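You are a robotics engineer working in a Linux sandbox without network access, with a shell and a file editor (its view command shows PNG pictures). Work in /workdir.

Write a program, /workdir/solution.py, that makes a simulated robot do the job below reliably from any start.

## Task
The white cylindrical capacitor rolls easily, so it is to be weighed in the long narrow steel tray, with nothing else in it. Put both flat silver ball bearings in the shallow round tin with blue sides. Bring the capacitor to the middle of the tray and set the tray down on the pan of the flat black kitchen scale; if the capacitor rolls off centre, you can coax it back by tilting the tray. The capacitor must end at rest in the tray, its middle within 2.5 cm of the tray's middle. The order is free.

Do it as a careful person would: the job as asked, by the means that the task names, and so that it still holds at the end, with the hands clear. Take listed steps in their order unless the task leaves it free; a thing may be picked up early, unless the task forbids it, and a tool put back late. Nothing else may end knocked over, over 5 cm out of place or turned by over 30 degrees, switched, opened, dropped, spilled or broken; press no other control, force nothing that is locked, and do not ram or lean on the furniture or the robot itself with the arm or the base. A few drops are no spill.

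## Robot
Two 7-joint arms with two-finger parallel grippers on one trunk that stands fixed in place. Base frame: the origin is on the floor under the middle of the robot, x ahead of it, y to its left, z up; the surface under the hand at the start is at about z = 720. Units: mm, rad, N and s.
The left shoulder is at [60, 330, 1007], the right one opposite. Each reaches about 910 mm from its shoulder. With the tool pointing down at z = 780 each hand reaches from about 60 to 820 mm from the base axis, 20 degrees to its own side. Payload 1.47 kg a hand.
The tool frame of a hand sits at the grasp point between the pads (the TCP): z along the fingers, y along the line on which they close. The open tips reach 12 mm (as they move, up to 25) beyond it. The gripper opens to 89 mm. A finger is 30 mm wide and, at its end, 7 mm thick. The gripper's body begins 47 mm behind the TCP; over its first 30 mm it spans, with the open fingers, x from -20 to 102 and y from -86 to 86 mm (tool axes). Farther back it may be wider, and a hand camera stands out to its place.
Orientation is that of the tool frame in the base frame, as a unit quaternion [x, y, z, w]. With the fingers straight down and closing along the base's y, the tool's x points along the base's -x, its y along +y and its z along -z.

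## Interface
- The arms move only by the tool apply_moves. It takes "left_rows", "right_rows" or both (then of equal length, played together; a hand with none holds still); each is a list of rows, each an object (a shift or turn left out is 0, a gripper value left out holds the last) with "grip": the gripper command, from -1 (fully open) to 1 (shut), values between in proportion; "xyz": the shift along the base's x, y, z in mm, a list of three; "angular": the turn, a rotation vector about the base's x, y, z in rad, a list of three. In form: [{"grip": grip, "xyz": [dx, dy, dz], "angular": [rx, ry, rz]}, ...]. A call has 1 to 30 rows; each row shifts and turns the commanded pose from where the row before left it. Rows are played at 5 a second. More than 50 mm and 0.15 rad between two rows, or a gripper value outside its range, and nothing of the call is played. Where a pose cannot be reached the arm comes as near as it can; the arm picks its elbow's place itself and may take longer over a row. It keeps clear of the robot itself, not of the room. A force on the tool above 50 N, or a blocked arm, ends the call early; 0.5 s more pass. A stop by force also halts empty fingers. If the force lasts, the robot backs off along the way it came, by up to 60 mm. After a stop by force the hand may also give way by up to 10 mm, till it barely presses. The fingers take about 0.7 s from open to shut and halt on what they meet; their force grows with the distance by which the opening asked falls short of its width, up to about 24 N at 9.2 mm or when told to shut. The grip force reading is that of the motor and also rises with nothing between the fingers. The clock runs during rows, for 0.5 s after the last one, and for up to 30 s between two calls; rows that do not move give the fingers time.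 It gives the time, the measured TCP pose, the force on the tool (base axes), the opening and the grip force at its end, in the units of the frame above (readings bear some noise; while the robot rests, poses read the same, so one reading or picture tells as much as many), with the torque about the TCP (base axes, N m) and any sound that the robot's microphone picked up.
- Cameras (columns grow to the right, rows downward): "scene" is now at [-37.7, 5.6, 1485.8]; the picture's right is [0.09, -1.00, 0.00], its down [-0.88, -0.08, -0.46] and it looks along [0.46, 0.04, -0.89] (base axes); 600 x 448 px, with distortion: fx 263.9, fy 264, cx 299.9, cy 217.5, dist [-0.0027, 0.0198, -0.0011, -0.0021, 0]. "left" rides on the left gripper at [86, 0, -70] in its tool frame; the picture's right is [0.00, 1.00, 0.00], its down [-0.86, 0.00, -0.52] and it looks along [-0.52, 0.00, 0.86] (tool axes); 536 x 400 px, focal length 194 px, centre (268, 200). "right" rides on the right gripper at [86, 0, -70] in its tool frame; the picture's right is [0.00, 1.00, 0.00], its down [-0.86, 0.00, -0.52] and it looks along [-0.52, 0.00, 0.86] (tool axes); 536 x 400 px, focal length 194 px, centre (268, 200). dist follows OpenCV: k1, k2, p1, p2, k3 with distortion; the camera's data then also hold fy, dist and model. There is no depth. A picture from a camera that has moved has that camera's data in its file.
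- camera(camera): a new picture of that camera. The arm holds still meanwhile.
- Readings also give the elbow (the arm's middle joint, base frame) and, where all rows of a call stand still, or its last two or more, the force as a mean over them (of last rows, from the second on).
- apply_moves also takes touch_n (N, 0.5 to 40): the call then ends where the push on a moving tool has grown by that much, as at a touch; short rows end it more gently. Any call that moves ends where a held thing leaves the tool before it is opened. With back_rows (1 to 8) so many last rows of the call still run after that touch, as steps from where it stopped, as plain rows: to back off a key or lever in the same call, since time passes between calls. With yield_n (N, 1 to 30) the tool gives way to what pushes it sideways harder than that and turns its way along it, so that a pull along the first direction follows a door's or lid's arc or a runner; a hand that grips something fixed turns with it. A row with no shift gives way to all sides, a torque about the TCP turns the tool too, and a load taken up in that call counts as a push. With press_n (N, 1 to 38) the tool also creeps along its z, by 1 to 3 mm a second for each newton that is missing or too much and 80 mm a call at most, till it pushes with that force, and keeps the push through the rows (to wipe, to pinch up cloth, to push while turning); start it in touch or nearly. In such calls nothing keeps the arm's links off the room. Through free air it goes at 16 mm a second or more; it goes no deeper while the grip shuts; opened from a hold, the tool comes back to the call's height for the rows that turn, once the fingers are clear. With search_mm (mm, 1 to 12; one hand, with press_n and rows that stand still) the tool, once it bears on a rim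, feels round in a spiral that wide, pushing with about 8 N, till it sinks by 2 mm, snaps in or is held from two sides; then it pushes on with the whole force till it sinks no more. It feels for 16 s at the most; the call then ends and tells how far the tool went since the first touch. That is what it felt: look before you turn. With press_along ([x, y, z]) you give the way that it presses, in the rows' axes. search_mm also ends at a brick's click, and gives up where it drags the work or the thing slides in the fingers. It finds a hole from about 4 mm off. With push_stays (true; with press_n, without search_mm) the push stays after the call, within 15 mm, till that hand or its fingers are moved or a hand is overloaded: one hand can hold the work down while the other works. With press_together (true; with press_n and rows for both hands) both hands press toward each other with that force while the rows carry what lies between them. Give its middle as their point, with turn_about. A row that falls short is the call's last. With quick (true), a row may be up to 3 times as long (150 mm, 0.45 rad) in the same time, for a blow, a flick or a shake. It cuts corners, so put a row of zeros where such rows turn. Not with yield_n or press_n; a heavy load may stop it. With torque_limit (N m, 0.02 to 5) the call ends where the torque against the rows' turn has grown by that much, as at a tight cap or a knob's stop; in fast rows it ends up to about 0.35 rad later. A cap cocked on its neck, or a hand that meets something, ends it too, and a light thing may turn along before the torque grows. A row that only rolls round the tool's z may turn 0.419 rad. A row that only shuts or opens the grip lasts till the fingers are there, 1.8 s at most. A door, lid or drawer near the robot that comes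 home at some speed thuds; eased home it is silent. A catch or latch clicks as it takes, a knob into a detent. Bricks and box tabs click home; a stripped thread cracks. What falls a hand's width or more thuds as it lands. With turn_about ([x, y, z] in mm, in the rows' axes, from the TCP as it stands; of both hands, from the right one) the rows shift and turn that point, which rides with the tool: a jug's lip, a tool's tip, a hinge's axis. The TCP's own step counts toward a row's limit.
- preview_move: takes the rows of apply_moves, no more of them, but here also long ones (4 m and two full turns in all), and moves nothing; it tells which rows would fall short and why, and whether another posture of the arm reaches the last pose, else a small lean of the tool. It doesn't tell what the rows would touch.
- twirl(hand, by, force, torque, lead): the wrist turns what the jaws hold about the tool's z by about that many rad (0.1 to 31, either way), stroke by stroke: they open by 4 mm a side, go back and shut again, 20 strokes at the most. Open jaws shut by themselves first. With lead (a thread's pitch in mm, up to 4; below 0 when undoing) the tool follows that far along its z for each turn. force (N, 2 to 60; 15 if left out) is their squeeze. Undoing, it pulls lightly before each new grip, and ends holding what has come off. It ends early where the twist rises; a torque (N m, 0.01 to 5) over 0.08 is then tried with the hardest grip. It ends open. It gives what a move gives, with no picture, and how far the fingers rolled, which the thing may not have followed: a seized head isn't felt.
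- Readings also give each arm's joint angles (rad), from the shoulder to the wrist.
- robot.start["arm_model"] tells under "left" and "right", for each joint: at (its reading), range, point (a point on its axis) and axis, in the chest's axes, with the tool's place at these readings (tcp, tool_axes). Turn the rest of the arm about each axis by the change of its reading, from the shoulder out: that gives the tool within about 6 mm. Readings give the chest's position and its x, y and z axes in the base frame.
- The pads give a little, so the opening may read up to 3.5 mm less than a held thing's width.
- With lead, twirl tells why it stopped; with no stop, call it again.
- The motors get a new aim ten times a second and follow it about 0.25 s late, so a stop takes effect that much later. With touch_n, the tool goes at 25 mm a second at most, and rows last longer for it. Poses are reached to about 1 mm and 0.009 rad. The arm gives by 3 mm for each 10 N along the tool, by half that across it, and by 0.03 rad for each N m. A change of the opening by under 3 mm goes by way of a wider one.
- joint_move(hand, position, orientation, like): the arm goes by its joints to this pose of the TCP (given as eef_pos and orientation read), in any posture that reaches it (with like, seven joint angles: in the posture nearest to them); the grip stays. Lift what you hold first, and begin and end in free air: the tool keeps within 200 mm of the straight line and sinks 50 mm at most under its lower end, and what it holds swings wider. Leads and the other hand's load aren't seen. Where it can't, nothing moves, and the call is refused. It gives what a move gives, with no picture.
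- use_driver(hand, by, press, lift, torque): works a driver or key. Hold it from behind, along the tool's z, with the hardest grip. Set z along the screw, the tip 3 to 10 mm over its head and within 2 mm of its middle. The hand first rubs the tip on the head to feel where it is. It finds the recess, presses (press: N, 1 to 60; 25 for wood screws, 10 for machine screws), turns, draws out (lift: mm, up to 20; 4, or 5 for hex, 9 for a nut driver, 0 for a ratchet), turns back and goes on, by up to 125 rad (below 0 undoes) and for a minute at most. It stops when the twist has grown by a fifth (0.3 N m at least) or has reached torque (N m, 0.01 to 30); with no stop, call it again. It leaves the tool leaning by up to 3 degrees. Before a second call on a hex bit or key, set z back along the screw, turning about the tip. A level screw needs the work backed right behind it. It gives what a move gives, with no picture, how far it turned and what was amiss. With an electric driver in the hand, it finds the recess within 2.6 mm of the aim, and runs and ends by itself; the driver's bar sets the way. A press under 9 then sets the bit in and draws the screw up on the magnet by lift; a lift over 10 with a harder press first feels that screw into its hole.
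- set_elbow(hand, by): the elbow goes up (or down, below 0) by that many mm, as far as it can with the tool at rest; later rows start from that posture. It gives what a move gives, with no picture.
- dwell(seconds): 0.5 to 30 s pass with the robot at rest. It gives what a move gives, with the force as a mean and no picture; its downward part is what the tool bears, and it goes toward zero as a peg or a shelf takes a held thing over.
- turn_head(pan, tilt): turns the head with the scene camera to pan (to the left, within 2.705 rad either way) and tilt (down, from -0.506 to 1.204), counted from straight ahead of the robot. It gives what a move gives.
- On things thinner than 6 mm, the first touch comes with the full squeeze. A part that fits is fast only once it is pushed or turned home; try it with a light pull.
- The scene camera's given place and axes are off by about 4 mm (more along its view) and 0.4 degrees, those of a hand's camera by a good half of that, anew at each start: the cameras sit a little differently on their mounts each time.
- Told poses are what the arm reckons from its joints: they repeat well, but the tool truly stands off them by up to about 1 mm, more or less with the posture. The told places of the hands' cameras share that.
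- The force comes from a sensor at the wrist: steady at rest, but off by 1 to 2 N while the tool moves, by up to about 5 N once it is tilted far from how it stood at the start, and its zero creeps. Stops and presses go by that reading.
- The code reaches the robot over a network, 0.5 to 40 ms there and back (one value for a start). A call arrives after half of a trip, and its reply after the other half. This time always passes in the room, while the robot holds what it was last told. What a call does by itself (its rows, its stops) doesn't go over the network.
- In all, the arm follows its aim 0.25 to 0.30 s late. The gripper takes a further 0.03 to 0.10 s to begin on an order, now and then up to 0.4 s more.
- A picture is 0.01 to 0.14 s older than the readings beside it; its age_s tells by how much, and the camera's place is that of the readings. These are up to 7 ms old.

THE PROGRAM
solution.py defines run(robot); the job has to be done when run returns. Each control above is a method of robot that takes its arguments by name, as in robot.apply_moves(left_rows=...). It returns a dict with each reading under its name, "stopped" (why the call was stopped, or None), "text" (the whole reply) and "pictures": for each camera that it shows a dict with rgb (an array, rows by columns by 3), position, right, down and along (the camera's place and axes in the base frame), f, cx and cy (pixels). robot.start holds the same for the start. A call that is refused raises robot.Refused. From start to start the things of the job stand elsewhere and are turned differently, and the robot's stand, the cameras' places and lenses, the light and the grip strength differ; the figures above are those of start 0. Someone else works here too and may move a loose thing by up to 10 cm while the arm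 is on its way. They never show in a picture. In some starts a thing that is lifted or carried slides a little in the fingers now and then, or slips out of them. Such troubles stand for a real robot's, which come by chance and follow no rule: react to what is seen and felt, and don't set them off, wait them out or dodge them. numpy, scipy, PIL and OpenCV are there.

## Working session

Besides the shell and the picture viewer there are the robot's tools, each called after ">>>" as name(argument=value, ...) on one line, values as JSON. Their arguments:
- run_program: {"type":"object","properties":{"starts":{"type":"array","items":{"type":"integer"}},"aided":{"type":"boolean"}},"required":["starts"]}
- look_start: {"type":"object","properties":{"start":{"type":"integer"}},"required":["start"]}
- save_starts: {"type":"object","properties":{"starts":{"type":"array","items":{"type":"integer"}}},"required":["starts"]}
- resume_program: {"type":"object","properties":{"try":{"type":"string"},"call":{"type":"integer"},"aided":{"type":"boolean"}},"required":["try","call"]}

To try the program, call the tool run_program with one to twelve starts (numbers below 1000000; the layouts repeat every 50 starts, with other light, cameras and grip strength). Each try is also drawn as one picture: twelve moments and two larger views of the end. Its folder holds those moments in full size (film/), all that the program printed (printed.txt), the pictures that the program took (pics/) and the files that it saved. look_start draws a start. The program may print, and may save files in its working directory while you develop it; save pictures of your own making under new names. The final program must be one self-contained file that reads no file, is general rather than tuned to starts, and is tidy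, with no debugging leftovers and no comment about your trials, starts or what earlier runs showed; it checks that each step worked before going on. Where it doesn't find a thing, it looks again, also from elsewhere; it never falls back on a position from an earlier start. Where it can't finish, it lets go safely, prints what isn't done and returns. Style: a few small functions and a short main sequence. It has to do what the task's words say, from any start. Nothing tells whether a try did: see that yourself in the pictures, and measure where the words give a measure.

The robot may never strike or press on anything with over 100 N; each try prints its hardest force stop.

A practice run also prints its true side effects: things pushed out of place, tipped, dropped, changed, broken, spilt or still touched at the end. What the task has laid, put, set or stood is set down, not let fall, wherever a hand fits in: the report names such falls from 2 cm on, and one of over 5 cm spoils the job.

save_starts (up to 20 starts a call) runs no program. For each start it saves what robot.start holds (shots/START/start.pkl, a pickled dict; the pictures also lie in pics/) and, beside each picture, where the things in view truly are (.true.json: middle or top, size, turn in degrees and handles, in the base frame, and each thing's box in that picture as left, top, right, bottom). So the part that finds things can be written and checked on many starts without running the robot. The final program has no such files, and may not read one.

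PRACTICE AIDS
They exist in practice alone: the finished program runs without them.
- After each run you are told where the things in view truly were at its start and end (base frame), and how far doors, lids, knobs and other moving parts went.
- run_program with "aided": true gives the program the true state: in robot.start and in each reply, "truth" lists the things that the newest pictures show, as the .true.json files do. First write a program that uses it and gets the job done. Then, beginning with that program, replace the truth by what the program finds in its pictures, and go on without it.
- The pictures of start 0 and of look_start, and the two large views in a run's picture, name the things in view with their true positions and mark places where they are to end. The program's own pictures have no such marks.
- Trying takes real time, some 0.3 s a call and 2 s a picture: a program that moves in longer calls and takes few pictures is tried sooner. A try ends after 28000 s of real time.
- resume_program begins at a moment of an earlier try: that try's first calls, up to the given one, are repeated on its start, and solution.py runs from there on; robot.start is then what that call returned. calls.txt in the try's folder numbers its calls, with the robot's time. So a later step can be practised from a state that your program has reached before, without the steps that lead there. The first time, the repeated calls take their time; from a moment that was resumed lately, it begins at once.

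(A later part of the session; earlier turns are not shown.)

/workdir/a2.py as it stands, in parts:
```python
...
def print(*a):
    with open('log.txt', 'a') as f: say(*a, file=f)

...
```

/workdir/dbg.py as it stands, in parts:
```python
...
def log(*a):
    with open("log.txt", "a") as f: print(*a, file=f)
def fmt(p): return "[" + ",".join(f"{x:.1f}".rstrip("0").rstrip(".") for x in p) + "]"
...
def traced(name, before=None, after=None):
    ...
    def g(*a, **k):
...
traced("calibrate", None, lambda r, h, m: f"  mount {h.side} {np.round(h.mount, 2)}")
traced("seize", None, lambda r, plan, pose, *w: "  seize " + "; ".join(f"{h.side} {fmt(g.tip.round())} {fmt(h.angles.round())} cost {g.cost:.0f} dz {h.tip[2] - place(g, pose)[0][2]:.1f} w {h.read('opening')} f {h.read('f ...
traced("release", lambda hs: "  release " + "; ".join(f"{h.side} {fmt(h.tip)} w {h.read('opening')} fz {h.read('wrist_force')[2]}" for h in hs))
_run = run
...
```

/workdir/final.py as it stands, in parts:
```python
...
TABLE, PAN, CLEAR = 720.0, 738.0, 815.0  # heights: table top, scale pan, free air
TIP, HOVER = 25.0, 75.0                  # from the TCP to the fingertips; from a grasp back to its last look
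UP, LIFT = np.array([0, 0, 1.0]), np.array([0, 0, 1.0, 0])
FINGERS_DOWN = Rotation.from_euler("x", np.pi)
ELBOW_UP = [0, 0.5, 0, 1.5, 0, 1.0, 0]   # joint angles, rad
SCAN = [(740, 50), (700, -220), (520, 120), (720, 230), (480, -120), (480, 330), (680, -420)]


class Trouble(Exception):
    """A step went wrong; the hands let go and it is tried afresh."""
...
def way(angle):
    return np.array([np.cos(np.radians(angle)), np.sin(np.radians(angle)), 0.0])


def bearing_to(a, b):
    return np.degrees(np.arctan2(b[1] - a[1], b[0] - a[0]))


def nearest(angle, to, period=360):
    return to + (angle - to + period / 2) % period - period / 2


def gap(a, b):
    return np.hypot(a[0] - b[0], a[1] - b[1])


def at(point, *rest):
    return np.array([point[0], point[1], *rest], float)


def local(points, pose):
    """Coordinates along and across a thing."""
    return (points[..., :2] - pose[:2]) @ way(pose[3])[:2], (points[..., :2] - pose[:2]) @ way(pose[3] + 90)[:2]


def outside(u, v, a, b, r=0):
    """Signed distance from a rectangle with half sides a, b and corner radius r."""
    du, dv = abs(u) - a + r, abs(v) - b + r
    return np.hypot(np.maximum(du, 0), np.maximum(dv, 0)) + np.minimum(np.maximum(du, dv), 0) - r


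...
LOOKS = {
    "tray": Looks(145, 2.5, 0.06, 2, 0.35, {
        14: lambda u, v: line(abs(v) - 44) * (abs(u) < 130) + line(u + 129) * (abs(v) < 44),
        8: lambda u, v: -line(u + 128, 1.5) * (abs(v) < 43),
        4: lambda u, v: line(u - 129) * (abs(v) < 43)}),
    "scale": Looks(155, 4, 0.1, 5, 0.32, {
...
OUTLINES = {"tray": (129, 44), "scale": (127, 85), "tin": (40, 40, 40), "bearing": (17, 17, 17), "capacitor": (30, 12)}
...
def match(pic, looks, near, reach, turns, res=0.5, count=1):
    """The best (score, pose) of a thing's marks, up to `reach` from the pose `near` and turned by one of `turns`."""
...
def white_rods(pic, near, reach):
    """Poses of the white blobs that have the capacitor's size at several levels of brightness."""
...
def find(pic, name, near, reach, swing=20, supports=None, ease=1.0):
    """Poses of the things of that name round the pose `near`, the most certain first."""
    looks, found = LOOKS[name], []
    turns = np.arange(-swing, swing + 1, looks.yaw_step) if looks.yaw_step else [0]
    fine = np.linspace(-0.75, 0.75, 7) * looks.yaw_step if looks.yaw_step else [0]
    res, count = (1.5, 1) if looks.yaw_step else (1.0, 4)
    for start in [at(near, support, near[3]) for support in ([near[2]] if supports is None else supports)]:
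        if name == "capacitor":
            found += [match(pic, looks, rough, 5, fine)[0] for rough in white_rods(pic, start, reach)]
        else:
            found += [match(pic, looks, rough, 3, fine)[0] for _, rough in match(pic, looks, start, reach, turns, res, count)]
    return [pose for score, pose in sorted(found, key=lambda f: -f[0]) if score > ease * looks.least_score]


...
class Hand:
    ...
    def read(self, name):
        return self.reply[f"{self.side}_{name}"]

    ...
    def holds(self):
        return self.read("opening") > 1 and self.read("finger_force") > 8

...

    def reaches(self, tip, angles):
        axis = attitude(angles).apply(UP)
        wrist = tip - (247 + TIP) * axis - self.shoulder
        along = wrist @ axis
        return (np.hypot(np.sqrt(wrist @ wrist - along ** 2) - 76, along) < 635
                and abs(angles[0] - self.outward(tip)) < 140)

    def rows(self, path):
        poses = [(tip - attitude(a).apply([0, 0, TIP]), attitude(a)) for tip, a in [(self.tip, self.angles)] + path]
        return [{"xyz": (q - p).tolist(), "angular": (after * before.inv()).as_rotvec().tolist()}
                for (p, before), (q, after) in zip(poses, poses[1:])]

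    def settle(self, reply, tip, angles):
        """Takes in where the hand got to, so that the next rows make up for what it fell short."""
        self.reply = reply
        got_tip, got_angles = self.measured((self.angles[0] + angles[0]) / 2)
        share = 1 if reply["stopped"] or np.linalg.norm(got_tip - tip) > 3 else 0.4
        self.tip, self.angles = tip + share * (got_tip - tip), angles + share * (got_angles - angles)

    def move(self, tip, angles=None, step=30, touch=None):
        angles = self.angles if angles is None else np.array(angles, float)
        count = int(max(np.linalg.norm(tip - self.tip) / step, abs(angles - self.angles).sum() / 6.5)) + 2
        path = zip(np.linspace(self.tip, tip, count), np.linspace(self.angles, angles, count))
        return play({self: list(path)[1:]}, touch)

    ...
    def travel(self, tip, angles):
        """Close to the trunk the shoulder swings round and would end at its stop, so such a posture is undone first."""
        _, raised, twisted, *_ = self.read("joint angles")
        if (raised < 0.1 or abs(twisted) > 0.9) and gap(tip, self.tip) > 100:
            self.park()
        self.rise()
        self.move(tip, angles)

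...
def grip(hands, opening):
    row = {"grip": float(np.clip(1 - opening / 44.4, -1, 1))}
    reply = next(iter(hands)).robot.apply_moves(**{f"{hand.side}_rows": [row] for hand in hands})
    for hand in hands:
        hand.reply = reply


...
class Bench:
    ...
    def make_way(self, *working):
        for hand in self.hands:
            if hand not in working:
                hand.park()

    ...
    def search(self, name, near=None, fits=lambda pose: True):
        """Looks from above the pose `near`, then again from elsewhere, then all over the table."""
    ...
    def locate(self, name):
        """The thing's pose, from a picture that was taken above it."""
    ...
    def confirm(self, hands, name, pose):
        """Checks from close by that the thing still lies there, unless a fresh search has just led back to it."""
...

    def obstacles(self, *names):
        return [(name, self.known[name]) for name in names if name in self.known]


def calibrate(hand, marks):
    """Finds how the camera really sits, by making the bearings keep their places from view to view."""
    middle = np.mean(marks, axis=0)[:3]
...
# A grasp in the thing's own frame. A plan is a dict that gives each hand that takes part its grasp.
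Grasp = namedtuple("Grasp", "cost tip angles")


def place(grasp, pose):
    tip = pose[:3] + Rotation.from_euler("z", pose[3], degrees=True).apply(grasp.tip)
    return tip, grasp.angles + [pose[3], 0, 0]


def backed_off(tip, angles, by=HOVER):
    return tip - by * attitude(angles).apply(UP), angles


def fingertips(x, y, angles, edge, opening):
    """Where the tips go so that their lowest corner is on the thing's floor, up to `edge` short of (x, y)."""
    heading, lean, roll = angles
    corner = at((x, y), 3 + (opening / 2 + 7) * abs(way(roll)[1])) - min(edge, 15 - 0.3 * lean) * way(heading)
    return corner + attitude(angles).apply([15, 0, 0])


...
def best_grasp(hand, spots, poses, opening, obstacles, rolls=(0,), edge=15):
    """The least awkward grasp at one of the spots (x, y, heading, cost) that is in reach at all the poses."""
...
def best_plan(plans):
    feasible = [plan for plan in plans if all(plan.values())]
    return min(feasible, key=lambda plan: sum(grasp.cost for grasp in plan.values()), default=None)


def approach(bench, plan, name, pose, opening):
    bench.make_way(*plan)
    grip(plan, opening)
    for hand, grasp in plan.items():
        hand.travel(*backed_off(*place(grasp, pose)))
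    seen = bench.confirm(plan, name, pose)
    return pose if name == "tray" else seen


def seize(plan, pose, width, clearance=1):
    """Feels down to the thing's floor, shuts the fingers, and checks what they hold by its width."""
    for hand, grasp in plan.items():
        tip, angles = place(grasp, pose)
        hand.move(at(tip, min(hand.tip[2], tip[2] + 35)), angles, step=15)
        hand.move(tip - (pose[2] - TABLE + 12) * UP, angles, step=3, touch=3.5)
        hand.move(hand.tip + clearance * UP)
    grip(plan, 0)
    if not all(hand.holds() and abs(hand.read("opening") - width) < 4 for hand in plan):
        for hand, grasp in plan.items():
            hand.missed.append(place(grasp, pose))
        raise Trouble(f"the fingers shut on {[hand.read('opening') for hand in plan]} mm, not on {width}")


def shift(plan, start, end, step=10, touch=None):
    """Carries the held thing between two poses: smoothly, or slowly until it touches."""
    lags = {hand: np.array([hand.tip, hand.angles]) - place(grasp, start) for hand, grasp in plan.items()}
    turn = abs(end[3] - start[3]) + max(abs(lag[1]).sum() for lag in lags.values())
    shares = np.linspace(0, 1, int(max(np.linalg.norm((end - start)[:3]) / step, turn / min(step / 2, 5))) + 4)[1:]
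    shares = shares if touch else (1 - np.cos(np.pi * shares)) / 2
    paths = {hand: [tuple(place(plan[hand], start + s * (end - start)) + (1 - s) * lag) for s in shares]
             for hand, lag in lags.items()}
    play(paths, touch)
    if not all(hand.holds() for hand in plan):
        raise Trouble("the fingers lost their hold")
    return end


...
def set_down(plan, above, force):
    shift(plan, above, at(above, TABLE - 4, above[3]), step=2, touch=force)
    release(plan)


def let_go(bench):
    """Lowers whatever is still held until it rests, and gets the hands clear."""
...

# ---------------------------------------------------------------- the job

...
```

```bash
cd /workdir && cp final.py final_v3.py && awk 'length>120{print FILENAME":"FNR": "length": "$0}' final.py; wc -l final.py; python3 -m pyflakes final.py 2>&1 | head; sed -n 478,665p final.py
```

```text
final.py:165: 126:             found += [match(pic, looks, rough, 3, fine)[0] for _, rough in match(pic, looks, start, reach, turns, res, count)]
final.py:233: 122:                 self.settle(self.robot.joint_move(hand=self.side, position=(self.rest + TIP * UP).tolist(), like=ELBOW_UP,
final.py:313: 121:             found += filter(fits, find(self.picture, name, at(spot, TABLE, yaw), 260, swing, supports and supports[::2]))
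final.py:530: 123:     inside, flat = ([pose for pose in find(bench.picture, "bearing", tin + 3 * LIFT, 24, ease=ease) if gap(pose, tin) < 26]
final.py:542: 129:     plan = best_plan({hand: best_grasp(hand, spots, [bearing], 47, others[1:] + bench.obstacles("tray", "tin", "scale"), edge=8)}
655 final.py
python3.13: No module named pyflakes
def staging(bench):
    """A pose of the tray beside the scale, clear of the tin, in which both hands reach it well."""
    tray, scale, tin = (bench.known[name] for name in ("tray", "scale", "tin"))
    poses = [at(scale[:2] + (x, 290), TABLE, nearest(scale[3] + 90, tray[3], 180)) for x in range(-20, 90, 10)]
    return next((pose for pose in poses if outside(*local(tin, pose), *OUTLINES["tray"]) > 60), poses[-1])


def slide_tray(bench, contents):
    tray, goal = bench.locate("tray"), staging(bench)
    spots = [(x, y, heading, abs(x) / 5 + gap(tray[:3] + y * way(tray[3] + 90), (0, 0)) / 10)
             for x in (-50, 0, 50) for y in (44, -44) for heading in (0, 180)]
    plan = best_plan({hand: best_grasp(hand, spots, [tray, goal], 20, contents + bench.obstacles("tin"),
                                       range(-9, 10, 3))} for hand in bench.hands)
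    if not plan:
        raise Trouble("the tray is out of reach")
    seize(plan, approach(bench, plan, "tray", tray, 20), 2.5)
    bench.known["tray"] = goal
    (hand, grasp), = plan.items()
    height = tray[2] + hand.tip[2] - place(grasp, tray)[0][2]  # as felt, since it may lean on the scale
    set_down(plan, shift(plan, at(tray, height, tray[3]), at(goal, height, goal[3]), step=7), 4)


def nudge(bench, hand, toward, height):
    """Pushes a bearing against the tin's wall with the shut fingers, as two lie flat only wall to wall."""
    tin, direction = bench.known["tin"], way(toward)
    bench.nudges += 1
    bench.make_way(hand)
    grip([hand], 0)
    hand.travel(at(tin, 775) - 18 * direction, (nearest(toward + 90, hand.outward(tin), 180), 0, 0))
    if not hand.move(at(tin, height) - 18 * direction, step=4, touch=3):
        hand.move(at(tin, height) - 2.5 * direction, step=2)
        hand.move(at(tin, height + 2) - 9 * direction, step=3)
    hand.move(at(hand.tip, 775), step=8)


def lay_in_tin(bench, plan, above, inside):
    """Sets the held bearing down off the tin's middle, across from the one that is `inside` already."""
    (hand, grasp), tin = *plan.items(), bench.known["tin"]
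    outward = hand.outward(tin)
    across = nearest(bearing_to(tin, inside[0]), outward) if inside else outward + 80
    yaw = np.clip(across, outward - 130, outward + 130) - grasp.angles[0]
    before = shift(plan, above, at(tin[:3] - 60 * way(yaw + grasp.angles[0]), above[2], yaw), step=14)
    tin = bench.known["tin"] = bench.confirm(plan, "tin", tin)
    upright = np.minimum(grasp.angles, [np.inf, 9, 0])
    plan = {hand: Grasp(0, fingertips(0, 0, upright, 8, 47), upright)}
    set_down(plan, shift(plan, before, at(tin[:3] - 11 * way(across), above[2], yaw), step=8), 2.5)
    if inside:
        nudge(bench, hand, across + 180, TABLE + 17.5)


def bearings_in_tin(bench):
    tin = bench.locate("tin")
    inside, flat = ([pose for pose in find(bench.picture, "bearing", tin + 3 * LIFT, 24, ease=ease) if gap(pose, tin) < 26]
                    for ease in (0.7, 1.2))
    if len(inside) > 1:
        return len(flat) > 1 or bench.nudges > 3 or nudge(bench, bench.left, bearing_to(inside[0], tin), TABLE + 17.5)
    if inside and gap(inside[0], tin) < 16 and bench.nudges < 3:
        return nudge(bench, bench.left, bearing_to(tin, inside[0]), TABLE + 8.5)
    tray = bench.locate("tray")
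    loose = bench.search("bearing", tray, lambda pose: gap(pose, tin) > 26)
    others = [("bearing", pose) for pose in loose]
    others += [("capacitor", pose) for pose in find(bench.picture, "capacitor", tray, 130)[:1]]
    bearing = at(loose[0], loose[0][2], 0)
    spots = [(0, 0, heading, 0) for heading in range(0, 360, 15)]
    plan = best_plan({hand: best_grasp(hand, spots, [bearing], 47, others[1:] + bench.obstacles("tray", "tin", "scale"), edge=8)}
                     for hand in bench.hands if hand.reaches(at(tin, TABLE + 50), (hand.outward(tin), 0, 0)))
    if not plan:
        return slide_tray(bench, others)
    bearing = approach(bench, plan, "bearing", bearing, 47)
    seize(plan, bearing, 34.5)
    lay_in_tin(bench, plan, shift(plan, bearing, bearing + 31 * LIFT, step=6), inside)


def plan_capacitor(bench, rod, goal, tray):
    """A grasp by its sides or, where a wall is in the way, by its ends: (plan, opening, width, clearance)."""
    walls = tray + at(60 * way(tray[3]), 0, 0) * (0 < local(rod, tray)[0] < 129)  # fingers pass over the low lip
    options = []
    for heading, cost, *fingers in (0, 0, 40, 25, 1), (90, 15, 72, 52, 9):
        spots = [(*(by * way(heading))[:2], heading + flip, cost + abs(by)) for by in (-8, 0, 8) for flip in (0, 180)]
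        for hand in bench.hands:
            obstacles = [("tray", walls)] + bench.obstacles("tin")
            if grasp := best_grasp(hand, spots, [rod, goal], fingers[0], obstacles, range(-12, 13, 3)):
                options.append((grasp.cost, ({hand: grasp}, *fingers)))
    return min(options, key=lambda option: option[0], default=(0, None))[1]


def capacitor_in_middle(bench, within=12):
    tray, scale = bench.locate("tray"), bench.known["scale"]

    def off_display(pose):
        return outside(*local(pose - at(104 * way(scale[3]), 0, 0), scale), 15, 30) > 0

    rod = bench.known["capacitor"] = bench.search("capacitor", tray, off_display)[0]
    if gap(rod, tray) < within:
        bench.robot.dwell(seconds=2)
        return gap(rod, bench.search("capacitor", tray, off_display)[0]) < 3
    in_tray = outside(*local(rod, tray), *OUTLINES["tray"]) < 0
    rod[2] = tray[2] if in_tray else TABLE
    for goal in [tray] + [staging(bench)] * int(tray[2] > TABLE):
        goal = at(goal, goal[2], nearest(goal[3], rod[3], 180))
        if choice := plan_capacitor(bench, rod, goal, tray):
            break
    else:
        return slide_tray(bench, bench.obstacles("capacitor"))
    plan, opening, width, clearance = choice
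    rod = approach(bench, plan, "capacitor", rod, opening)
    seize(plan, rod, width, clearance)
    height = tray[2] + 6 if in_tray and gap(goal, tray) < 1 else tray[2] + 24
    above = shift(plan, rod, at(rod, height, rod[3]), step=4)
    set_down(plan, shift(plan, above, at(goal, height, goal[3]), step=8), 2)


def plan_carry(bench, tray, goal):
    """One hand pinches the tall end wall, the other a long wall near the open end, so that the tray stays level."""
    at_end, at_side = bench.hands[::-1] if way(tray[3])[1] > 0 else bench.hands
    ends = [(-129, y, heading, abs(y) / 2) for y in (-15, 0, 15) for heading in (90, -90)]
    sides = [(x, y, heading, (110 - x) / 5) for x in (70, 90, 110) for y in (44, -44) for heading in (0, 180)]
    obstacles = bench.obstacles("tin", "capacitor") + bench.obstacles("scale") * int(tray[2] == TABLE)
    return {hand: best_grasp(hand, spots, [tray, goal], 20, obstacles, (-3, 0, 3))
            for hand, spots in ((at_side, sides), (at_end, ends))}


def tray_on_scale(bench):
    scale, tray = bench.locate("scale"), bench.locate("tray")
    if gap(tray, scale) < 15:
        return True
    ends = tray[:3] + np.outer([140, -140], way(tray[3]))
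    if tray[2] < PAN and min(outside(*local(ends, scale), *OUTLINES["scale"])) < 0:
        return slide_tray(bench, [("capacitor", pose) for pose in find(bench.picture, "capacitor", tray, 130)[:1]])
    if not capacitor_in_middle(bench, within=45):
        return False
    tray, options = bench.known["tray"], []
    for skew in (0, 10, 20):
        goal = at(scale, PAN, nearest(scale[3] + 90, tray[3], 180) + skew)
        if plan := best_plan([plan_carry(bench, tray, goal)]):
            options.append((max(grasp.cost for grasp in plan.values()) + skew / 2, goal, plan))
    cost, goal, plan = min(options, key=lambda option: option[0], default=(np.inf, None, None))
    if not plan or cost > 30 and tray[2] == TABLE and gap(tray, staging(bench)) > 15:
        return slide_tray(bench, bench.obstacles("capacitor"))
    seize(plan, approach(bench, plan, "tray", tray, 20), 2.5)
    height = (tray[2] + PAN) / 2 + 19
    above = shift(plan, tray, at(tray, height, tray[3]), step=3.5)
    above = shift(plan, above, at(goal, height, goal[3]), step=6)
    bench.known["tray"] = goal
    set_down(plan, above, 5)


def survey(bench):
    """Calibrates both hand cameras, finds the large things, and tells the tray's tall end from its open end."""
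    bench.make_way()
    marks = bench.search("bearing")[:2]
    for hand in bench.right, bench.left:
        bench.make_way(hand)
        pictures = calibrate(hand, marks)
    tray = bench.locate("tray")
    bench.known["tray"] = max(tray, tray + [0, 0, 0, 180], key=lambda pose: sum(
        match(pic, LOOKS["tray"], pose, 12, [-1, 0, 1])[0][0] for pic in pictures + [bench.picture]))
    bench.locate("tin")
    bench.locate("scale")
    return True


def run(robot):
    """Each step looks first: it returns True if its goal holds, else it acts once and is called again."""
    bench = Bench(robot)
    steps = [survey] + [bearings_in_tin, tray_on_scale, capacitor_in_middle] * 2
    for _ in range(24):
        try:
            if steps[0](bench):
                steps.pop(0)
        except (Trouble, robot.Refused) as trouble:
            print(f"{steps[0].__name__}: {trouble}")
            let_go(bench)
        if not steps:
            break
    with suppress(Trouble):
        bench.make_way()
    print("Not done or not checked: " + ", ".join(dict.fromkeys(step.__name__ for step in steps)) if steps else "Done.")
```

```bash
cd /workdir && python3 - <<'E'
s=open('final.py').read()
def rep(a,b):
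    global s
    assert s.count(a)==1,(s.count(a),a)
    s=s.replace(a,b)

rep('''        if name == "capacitor":
            found += [match(pic, looks, rough, 5, fine)[0] for rough in white_rods(pic, start, reach)]
        else:
            found += [match(pic, looks, rough, 3, fine)[0] for _, rough in match(pic, looks, start, reach, turns, res, count)]
''','''        if name == "capacitor":
            found += [match(pic, looks, rough, 5, fine)[0] for rough in white_rods(pic, start, reach)]
        else:
            coarse = match(pic, looks, start, reach, turns, res, count)
            found += [match(pic, looks, rough, 3, fine)[0] for _, rough in coarse]
''')
rep('''                self.settle(self.robot.joint_move(hand=self.side, position=(self.rest + TIP * UP).tolist(), like=ELBOW_UP,
                                                  orientation=FINGERS_DOWN.as_quat().tolist()), self.rest, np.zeros(3))
''','''                reply = self.robot.joint_move(hand=self.side, position=(self.rest + TIP * UP).tolist(),
                                              orientation=FINGERS_DOWN.as_quat().tolist(), like=ELBOW_UP)
                self.settle(reply, self.rest, np.zeros(3))
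''')
rep('''            found += filter(fits, find(self.picture, name, at(spot, TABLE, yaw), 260, swing, supports and supports[::2]))
''','''            poses = find(self.picture, name, at(spot, TABLE, yaw), 260, swing, supports and supports[::2])
            found += filter(fits, poses)
''')
rep('''    def obstacles(self, *names):
        return [(name, self.known[name]) for name in names if name in self.known]
''','''    def obstacles(self, *names):
        return [(name, self.known[name]) for name in names if name in self.known]

    def capacitor_in_view(self):
        return [("capacitor", pose) for pose in find(self.picture, "capacitor", self.known["tray"], 130)[:1]]
''')
rep('''def approach(bench, plan, name, pose, opening):
''','''def approach(bench, plan, name, pose, opening):
    """Brings the hands over the thing and gives its pose; from close by only a small thing is seen better."""
''')
rep('''def rows(self, path):
''','''def rows(self, path):
        """The rows of apply_moves for a list of (tip, angles)."""
''')
rep('''    def reaches(self, tip, angles):
''','''    def reaches(self, tip, angles):
        """Whether the arm is long enough for this, and the wrist has room to turn so."""
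''')
job=s[s.index("# ---------------------------------------------------------------- the job"):]
new='''# ---------------------------------------------------------------- the tray

def staging(bench):
    """A pose of the tray beside the scale, clear of the tin, in which both hands reach it well."""
    tray, scale, tin = (bench.known[name] for name in ("tray", "scale", "tin"))
    poses = [at(scale[:2] + (x, 290), TABLE, nearest(scale[3] + 90, tray[3], 180)) for x in range(-20, 90, 10)]
    return next((pose for pose in poses if outside(*local(tin, pose), *OUTLINES["tray"]) > 60), poses[-1])


def slide_tray(bench, contents):
    """Draws the tray to its staging pose with one hand, by a long wall."""
    tray, goal = bench.locate("tray"), staging(bench)
    spots = [(x, y, heading, abs(x) / 5 + gap(tray[:3] + y * way(tray[3] + 90), (0, 0)) / 10)
             for x in (-50, 0, 50) for y in (44, -44) for heading in (0, 180)]
    obstacles = contents + bench.obstacles("tin")
    plan = best_plan({hand: best_grasp(hand, spots, [tray, goal], WALL.opening, obstacles, range(-9, 10, 3))}
                     for hand in bench.hands)
    if not plan:
        raise Trouble("the tray is out of reach")
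    seize(bench, plan, "tray", tray, WALL)
    bench.known["tray"] = goal
    (hand, grasp), = plan.items()
    height = tray[2] + hand.tip[2] - place(grasp, tray)[0][2]  # as felt, since it may lean on the scale
    set_down(plan, shift(plan, at(tray, height, tray[3]), at(goal, height, goal[3]), step=7), 4)


def plan_carry(bench, tray, goal):
    """One hand pinches the tall end wall, the other a long wall near the open end, so that the tray stays level."""
    at_end, at_side = bench.hands[::-1] if way(tray[3])[1] > 0 else bench.hands
    ends = [(-129, y, heading, abs(y) / 2) for y in (-15, 0, 15) for heading in (90, -90)]
    sides = [(x, y, heading, (110 - x) / 5) for x in (70, 90, 110) for y in (44, -44) for heading in (0, 180)]
    obstacles = bench.obstacles("tin", "capacitor") + bench.obstacles("scale") * int(tray[2] == TABLE)
    return {hand: best_grasp(hand, spots, [tray, goal], WALL.opening, obstacles, (-3, 0, 3))
            for hand, spots in ((at_side, sides), (at_end, ends))}


def carry_tray(bench, tray, scale):
    """Lifts the tray across the pan with both hands; if that is awkward from where it lies, draws it nearer."""
    options = []
    for skew in (0, 10, 20):
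        goal = at(scale, PAN, nearest(scale[3] + 90, tray[3], 180) + skew)
        if plan := best_plan([plan_carry(bench, tray, goal)]):
            options.append((max(grasp.cost for grasp in plan.values()) + skew / 2, goal, plan))
    cost, goal, plan = min(options, key=lambda option: option[0], default=(np.inf, None, None))
    if not plan or cost > 30 and tray[2] == TABLE and gap(tray, staging(bench)) > 15:
        return slide_tray(bench, bench.obstacles("capacitor"))
    seize(bench, plan, "tray", tray, WALL)
    height = (tray[2] + PAN) / 2 + 19
    above = shift(plan, tray, at(tray, height, tray[3]), step=3.5)
    above = shift(plan, above, at(goal, height, goal[3]), step=6)
    bench.known["tray"] = goal
    set_down(plan, above, 5)


# ---------------------------------------------------------------- the bearings

def nudge(bench, hand, toward, height):
    """Pushes a bearing against the tin's wall with the shut fingers, as two lie flat only wall to wall."""
    tin, direction = bench.known["tin"], way(toward)
    bench.nudges += 1
    bench.make_way(hand)
    grip([hand], 0)
    hand.travel(at(tin, OVER_TIN) - 18 * direction, (nearest(toward + 90, hand.outward(tin), 180), 0, 0))
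    if not hand.move(at(tin, height) - 18 * direction, step=4, touch=3):
        hand.move(at(tin, height) - 2.5 * direction, step=2)
        hand.move(at(tin, height + 2) - 9 * direction, step=3)
    hand.move(at(hand.tip, OVER_TIN), step=8)


def lay_in_tin(bench, plan, above, inside):
    """Sets the held bearing down off the tin's middle, across from the one that is `inside` already."""
    (hand, grasp), tin = *plan.items(), bench.known["tin"]
    outward = hand.outward(tin)
    across = nearest(azimuth(tin, inside[0]), outward) if inside else outward + 80
    yaw = np.clip(across, outward - 130, outward + 130) - grasp.angles[0]
    before = shift(plan, above, at(tin[:3] - 60 * way(yaw + grasp.angles[0]), above[2], yaw), step=14)
    tin = bench.known["tin"] = bench.confirm(plan, "tin", tin)
    upright = np.minimum(grasp.angles, [np.inf, 9, 0])
    plan = {hand: Grasp(0, fingertips(0, 0, upright, 8, RING.opening), upright)}
    set_down(plan, shift(plan, before, at(tin[:3] - 11 * way(across), above[2], yaw), step=8), 2.5)
    if inside:
        nudge(bench, hand, across + 180, UPPER_BEARING)


def move_bearing(bench, tin, inside):
    """Takes one loose bearing to the tin; if it is out of reach, draws the tray nearer."""
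    loose = bench.search("bearing", bench.locate("tray"), lambda pose: gap(pose, tin) > 26)
    contents = [("bearing", pose) for pose in loose] + bench.capacitor_in_view()
    obstacles = contents[1:] + bench.obstacles("tray", "tin", "scale")
    bearing, spots = at(loose[0], loose[0][2], 0), [(0, 0, heading, 0) for heading in range(0, 360, 15)]
    plan = best_plan({hand: best_grasp(hand, spots, [bearing], RING.opening, obstacles, edge=8)}
                     for hand in bench.hands if hand.reaches(at(tin, TABLE + 50), (hand.outward(tin), 0, 0)))
    if not plan:
        return slide_tray(bench, contents)
    bearing = seize(bench, plan, "bearing", bearing, RING)
    lay_in_tin(bench, plan, shift(plan, bearing, bearing + 31 * LIFT, step=6), inside)


# ---------------------------------------------------------------- the capacitor

def find_capacitor(bench):
    """The capacitor's pose; the scale's display is as pale and nearly as large, so it is left out."""
    scale = bench.known["scale"]
    display = scale + at(104 * way(scale[3]), 0, 0)
    return bench.search("capacitor", bench.known["tray"], lambda pose: outside(*local(pose, display), 15, 30) > 0)[0]


def plan_capacitor(bench, rod, goal, tray):
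    """A plan and its pinch: by the capacitor's sides or, where a wall is in the way, by its ends."""
    walls = tray + at(60 * way(tray[3]), 0, 0) * (0 < local(rod, tray)[0] < 129)  # fingers pass over the low lip
    obstacles, options = [("tray", walls)] + bench.obstacles("tin"), []
    for (heading, cost, pinch), hand in product([(0, 0, ROD_SIDES), (90, 15, ROD_ENDS)], bench.hands):
        spots = [(*(by * way(heading))[:2], heading + flip, cost + abs(by)) for by in (-8, 0, 8) for flip in (0, 180)]
        if grasp := best_grasp(hand, spots, [rod, goal], pinch.opening, obstacles, range(-12, 13, 3)):
            options.append((grasp.cost, ({hand: grasp}, pinch)))
    return min(options, key=lambda option: option[0], default=(0, None))[1]


def move_capacitor(bench, rod, tray):
    """Lays it lengthwise in the tray's middle or, if no hand reaches both places, down for the other hand."""
    in_tray = outside(*local(rod, tray), *OUTLINES["tray"]) < 0
    rod = at(rod, tray[2] if in_tray else TABLE, rod[3])
    for goal in [tray] + [staging(bench)] * int(tray[2] > TABLE):
        goal = at(goal, goal[2], nearest(goal[3], rod[3], 180))
        if choice := plan_capacitor(bench, rod, goal, tray):
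            break
    else:
        return slide_tray(bench, bench.obstacles("capacitor"))
    plan, pinch = choice
    rod = seize(bench, plan, "capacitor", rod, pinch)
    height = tray[2] + 6 if in_tray and gap(goal, tray) < 1 else tray[2] + 24
    above = shift(plan, rod, at(rod, height, rod[3]), step=4)
    set_down(plan, shift(plan, above, at(goal, height, goal[3]), step=8), 2)


# ---------------------------------------------------------------- the job
# Each step looks first. It returns True if its goal holds; else it acts once and is called again.

def survey(bench):
    """Calibrates both hand cameras, finds the large things, and tells the tray's tall end from its open end."""
    bench.make_way()
    marks = bench.search("bearing")[:2]
    for hand in bench.right, bench.left:
        bench.make_way(hand)
        pictures = calibrate(hand, marks)
    tray = bench.locate("tray")
    bench.known["tray"] = max(tray, tray + [0, 0, 0, 180], key=lambda pose: sum(
        match(pic, LOOKS["tray"], pose, 12, [-1, 0, 1])[0][0] for pic in pictures + [bench.picture]))
    bench.locate("tin")
    bench.locate("scale")
    return True


def bearings_in_tin(bench):
    tin = bench.locate("tin")
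    inside, flat = ([pose for pose in find(bench.picture, "bearing", tin + 3 * LIFT, 24, ease=ease)
                     if gap(pose, tin) < 26] for ease in (0.7, 1.2))
    if len(inside) > 1:
        if len(flat) > 1 or bench.nudges > 3:
            return True
        nudge(bench, bench.left, azimuth(inside[0], tin), UPPER_BEARING)
    elif inside and gap(inside[0], tin) < 16 and bench.nudges < 3:
        nudge(bench, bench.left, azimuth(tin, inside[0]), LOWER_BEARING)
    else:
        move_bearing(bench, tin, inside)
    return False


def capacitor_in_middle(bench, within=12):
    tray = bench.locate("tray")
    rod = bench.known["capacitor"] = find_capacitor(bench)
    if gap(rod, tray) < within:
        bench.robot.dwell(seconds=2)
        return gap(rod, find_capacitor(bench)) < 3
    move_capacitor(bench, rod, tray)
    return False


def tray_on_scale(bench):
    scale, tray = bench.locate("scale"), bench.locate("tray")
    if gap(tray, scale) < 15:
        return True
    ends = tray[:3] + np.outer([140, -140], way(tray[3]))
    if tray[2] < PAN and min(outside(*local(ends, scale), *OUTLINES["scale"])) < 0:  # it leans on the scale
        slide_tray(bench, bench.capacitor_in_view())
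    elif capacitor_in_middle(bench, within=45):
        carry_tray(bench, bench.known["tray"], scale)
    return False


def run(robot):
    bench = Bench(robot)
    steps = [survey] + [bearings_in_tin, tray_on_scale, capacitor_in_middle] * 2  # the second round checks the first
    for _ in range(ATTEMPTS):
        try:
            if steps[0](bench):
                steps.pop(0)
        except (Trouble, robot.Refused) as trouble:
            print(f"{steps[0].__name__}: {trouble}")
            let_go(bench)
        if not steps:
            break
    with suppress(Trouble):
        bench.make_way()
    left = dict.fromkeys(step.__name__.replace("_", " ") for step in steps)
    print(f"Not done, or not checked again: {', '.join(left)}." if left else "Done.")
'''
s=s.replace(job,new)
s=s.replace("bearing_to(","azimuth(")

old=s[s.index("def approach(bench"):s.index("def shift(plan")]
rep(old,'''def approach(bench, plan, name, pose, opening):
    """Brings the hands over the thing and looks again; a small thing's pose is better from there."""
    bench.make_way(*plan)
    grip(plan, opening)
    for hand, grasp in plan.items():
        hand.travel(*backed_off(*place(grasp, pose)))
    seen = bench.confirm(plan, name, pose)
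    return pose if name == "tray" else seen


def seize(bench, plan, name, pose, pinch):
    """Feels down to the thing's floor, shuts the fingers, checks by its width what they hold, and gives its pose."""
    pose = approach(bench, plan, name, pose, pinch.opening)
    for hand, grasp in plan.items():
        tip, angles = place(grasp, pose)
        hand.move(at(tip, min(hand.tip[2], tip[2] + 35)), angles, step=15)
        hand.move(tip - (pose[2] - TABLE + 12) * UP, angles, step=3, touch=3.5)
        hand.move(hand.tip + pinch.clearance * UP)
    grip(plan, 0)
    if not all(hand.holds() and abs(hand.read("opening") - pinch.width) < 4 for hand in plan):
        for hand, grasp in plan.items():
            hand.missed.append(place(grasp, pose))
        raise Trouble(f"the fingers shut on {[hand.read('opening') for hand in plan]} mm, not on {pinch.width}")
    return pose


''')
rep('''Grasp = namedtuple("Grasp", "cost tip angles")
''','''Grasp = namedtuple("Grasp", "cost tip angles")
# How far the fingers open, the width that they shut on, and how high over the thing's floor they do so.
Pinch = namedtuple("Pinch", "opening width clearance")
WALL, RING, ROD_SIDES, ROD_ENDS = Pinch(20, 2.5, 1), Pinch(47, 34.5, 1), Pinch(40, 25, 1), Pinch(72, 52, 9)
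''')
rep('''TIP, HOVER = 25.0, 75.0 ''','''OVER_TIN, UPPER_BEARING, LOWER_BEARING = TABLE + 55, TABLE + 17.5, TABLE + 8.5  # fingertip heights in the tin
TIP, HOVER = 25.0, 75.0 ''')
rep('''(480, 330), (680, -420)]
''','''(480, 330), (680, -420)]  # where to look
ATTEMPTS = 30
''')
open('final.py','w').write(s)

d=open('dbg.py').read()
a=d.index('traced("seize"'); b=d.index('traced("release"')
d=d[:a]+'''traced("seize", None, lambda pose, bench, plan, *w: "  seize " + "; ".join(f"{h.side} {fmt(g.tip.round())} {fmt(h.angles.round())} cost {g.cost:.0f} dz {h.tip[2] - place(g, pose)[0][2]:.1f} w {h.read('opening')} f {h.read('finger_force')} q {np.round(h.read('joint angles')[:3], 1).tolist()}" for h, g in plan.items()))
'''+d[b:]
open('dbg.py','w').write(d)
E
awk 'length>120{print FILENAME":"FNR": "length}' final.py; wc -l final.py; sed -n 1,32p final.py
python3 - <<'E'
import ast,builtins
src=open('/workdir/final.py').read(); t=ast.parse(src)
names=[n.id for n in ast.walk(t) if isinstance(n,ast.Name) and isinstance(n.ctx,ast.Load)]+[n.attr for n in ast.walk(t) if isinstance(n,ast.Attribute)]
defs=[n.name for n in ast.walk(t) if isinstance(n,(ast.FunctionDef,ast.ClassDef))]
stores={n.id for n in ast.walk(t) if isinstance(n,ast.Name) and isinstance(n.ctx,ast.Store)}|{a.arg for n in ast.walk(t) if isinstance(n,ast.arguments) for a in n.args+([n.vararg] if n.vararg else [])}|set(defs)|{(a.asname or a.name) for n in ast.walk(t) if isinstance(n,(ast.Import,ast.ImportFrom)) for a in n.names}|{'trouble'}
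print('unused',[d for d in list(defs)+list(stores) if d not in names])
print('undefined',{n.id for n in ast.walk(t) if isinstance(n,ast.Name) and n.id not in stores and not hasattr(builtins,n.id)})
E
```

```text
697 final.py
"""Put both ball bearings in the tin, and stand the tray on the scale with the capacitor in its middle.

Lengths are in mm, angles in degrees. A thing's pose is [x, y, height of its support, yaw]. A hand is placed by
its fingertips and by (heading, lean, roll): its camera lies toward the heading and its fingers lean that way.
"""
from collections import namedtuple
from contextlib import suppress
from itertools import product

import cv2
import numpy as np
from scipy.optimize import least_squares
from scipy.spatial.transform import Rotation

TABLE, PAN, CLEAR = 720.0, 738.0, 815.0  # heights: table top, scale pan, free air
OVER_TIN, UPPER_BEARING, LOWER_BEARING = TABLE + 55, TABLE + 17.5, TABLE + 8.5  # fingertip heights in the tin
TIP, HOVER = 25.0, 75.0                  # from the TCP to the fingertips; from a grasp back to its last look
UP, LIFT = np.array([0, 0, 1.0]), np.array([0, 0, 1.0, 0])
FINGERS_DOWN = Rotation.from_euler("x", np.pi)
ELBOW_UP = [0, 0.5, 0, 1.5, 0, 1.0, 0]   # joint angles, rad
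SCAN = [(740, 50), (700, -220), (520, 120), (720, 230), (480, -120), (480, 330), (680, -420)]  # where to look
ATTEMPTS = 30


class Trouble(Exception):
    """A step went wrong; the hands let go and it is tried afresh."""


# ---------------------------------------------------------------- geometry

def way(angle):
    return np.array([np.cos(np.radians(angle)), np.sin(np.radians(angle)), 0.0])
unused ['run', '__init__', '__init__', 'run', '__init__', '_']
undefined set()
```

```bash
cd /workdir && cat > fake.py <<'E'

# ======== practice only: stale positions
RNG, USED = np.random.default_rng(int(abs(time.time())) % 1000), set()
def stale(key, lo=50, hi=100):
    if key in USED: return np.zeros(4)
    USED.add(key); d = at(RNG.uniform(lo, hi) * way(RNG.uniform(0, 360)), 0, 0); log("  FAKE", key, fmt(d)); return d
_lay = lay_in_tin
def lay_in_tin(bench, plan, above, inside):
    bench.known["tin"] = bench.known["tin"] + stale("tin"); return _lay(bench, plan, above, inside)
_carry = carry_tray
def carry_tray(bench, tray, scale):
    if "tray" not in USED: tray = bench.known["tray"] = tray + stale("tray", 30, 60)
    elif "scale" not in USED:
        USED.add("scale"); d = np.array([RNG.uniform(-30, 10), RNG.choice([-1, 1]) * RNG.uniform(60, 100), 0, 0]); log("  FAKE scale", fmt(d)); scale = scale + d
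    return _carry(bench, tray, scale)
_cap = move_capacitor
def move_capacitor(bench, rod, tray): return _cap(bench, rod + stale("cap", 20, 40), tray)
E
cat final.py dbg.py fake.py > solution.py; python3 -c "import solution"
```

```text
(no output)
```

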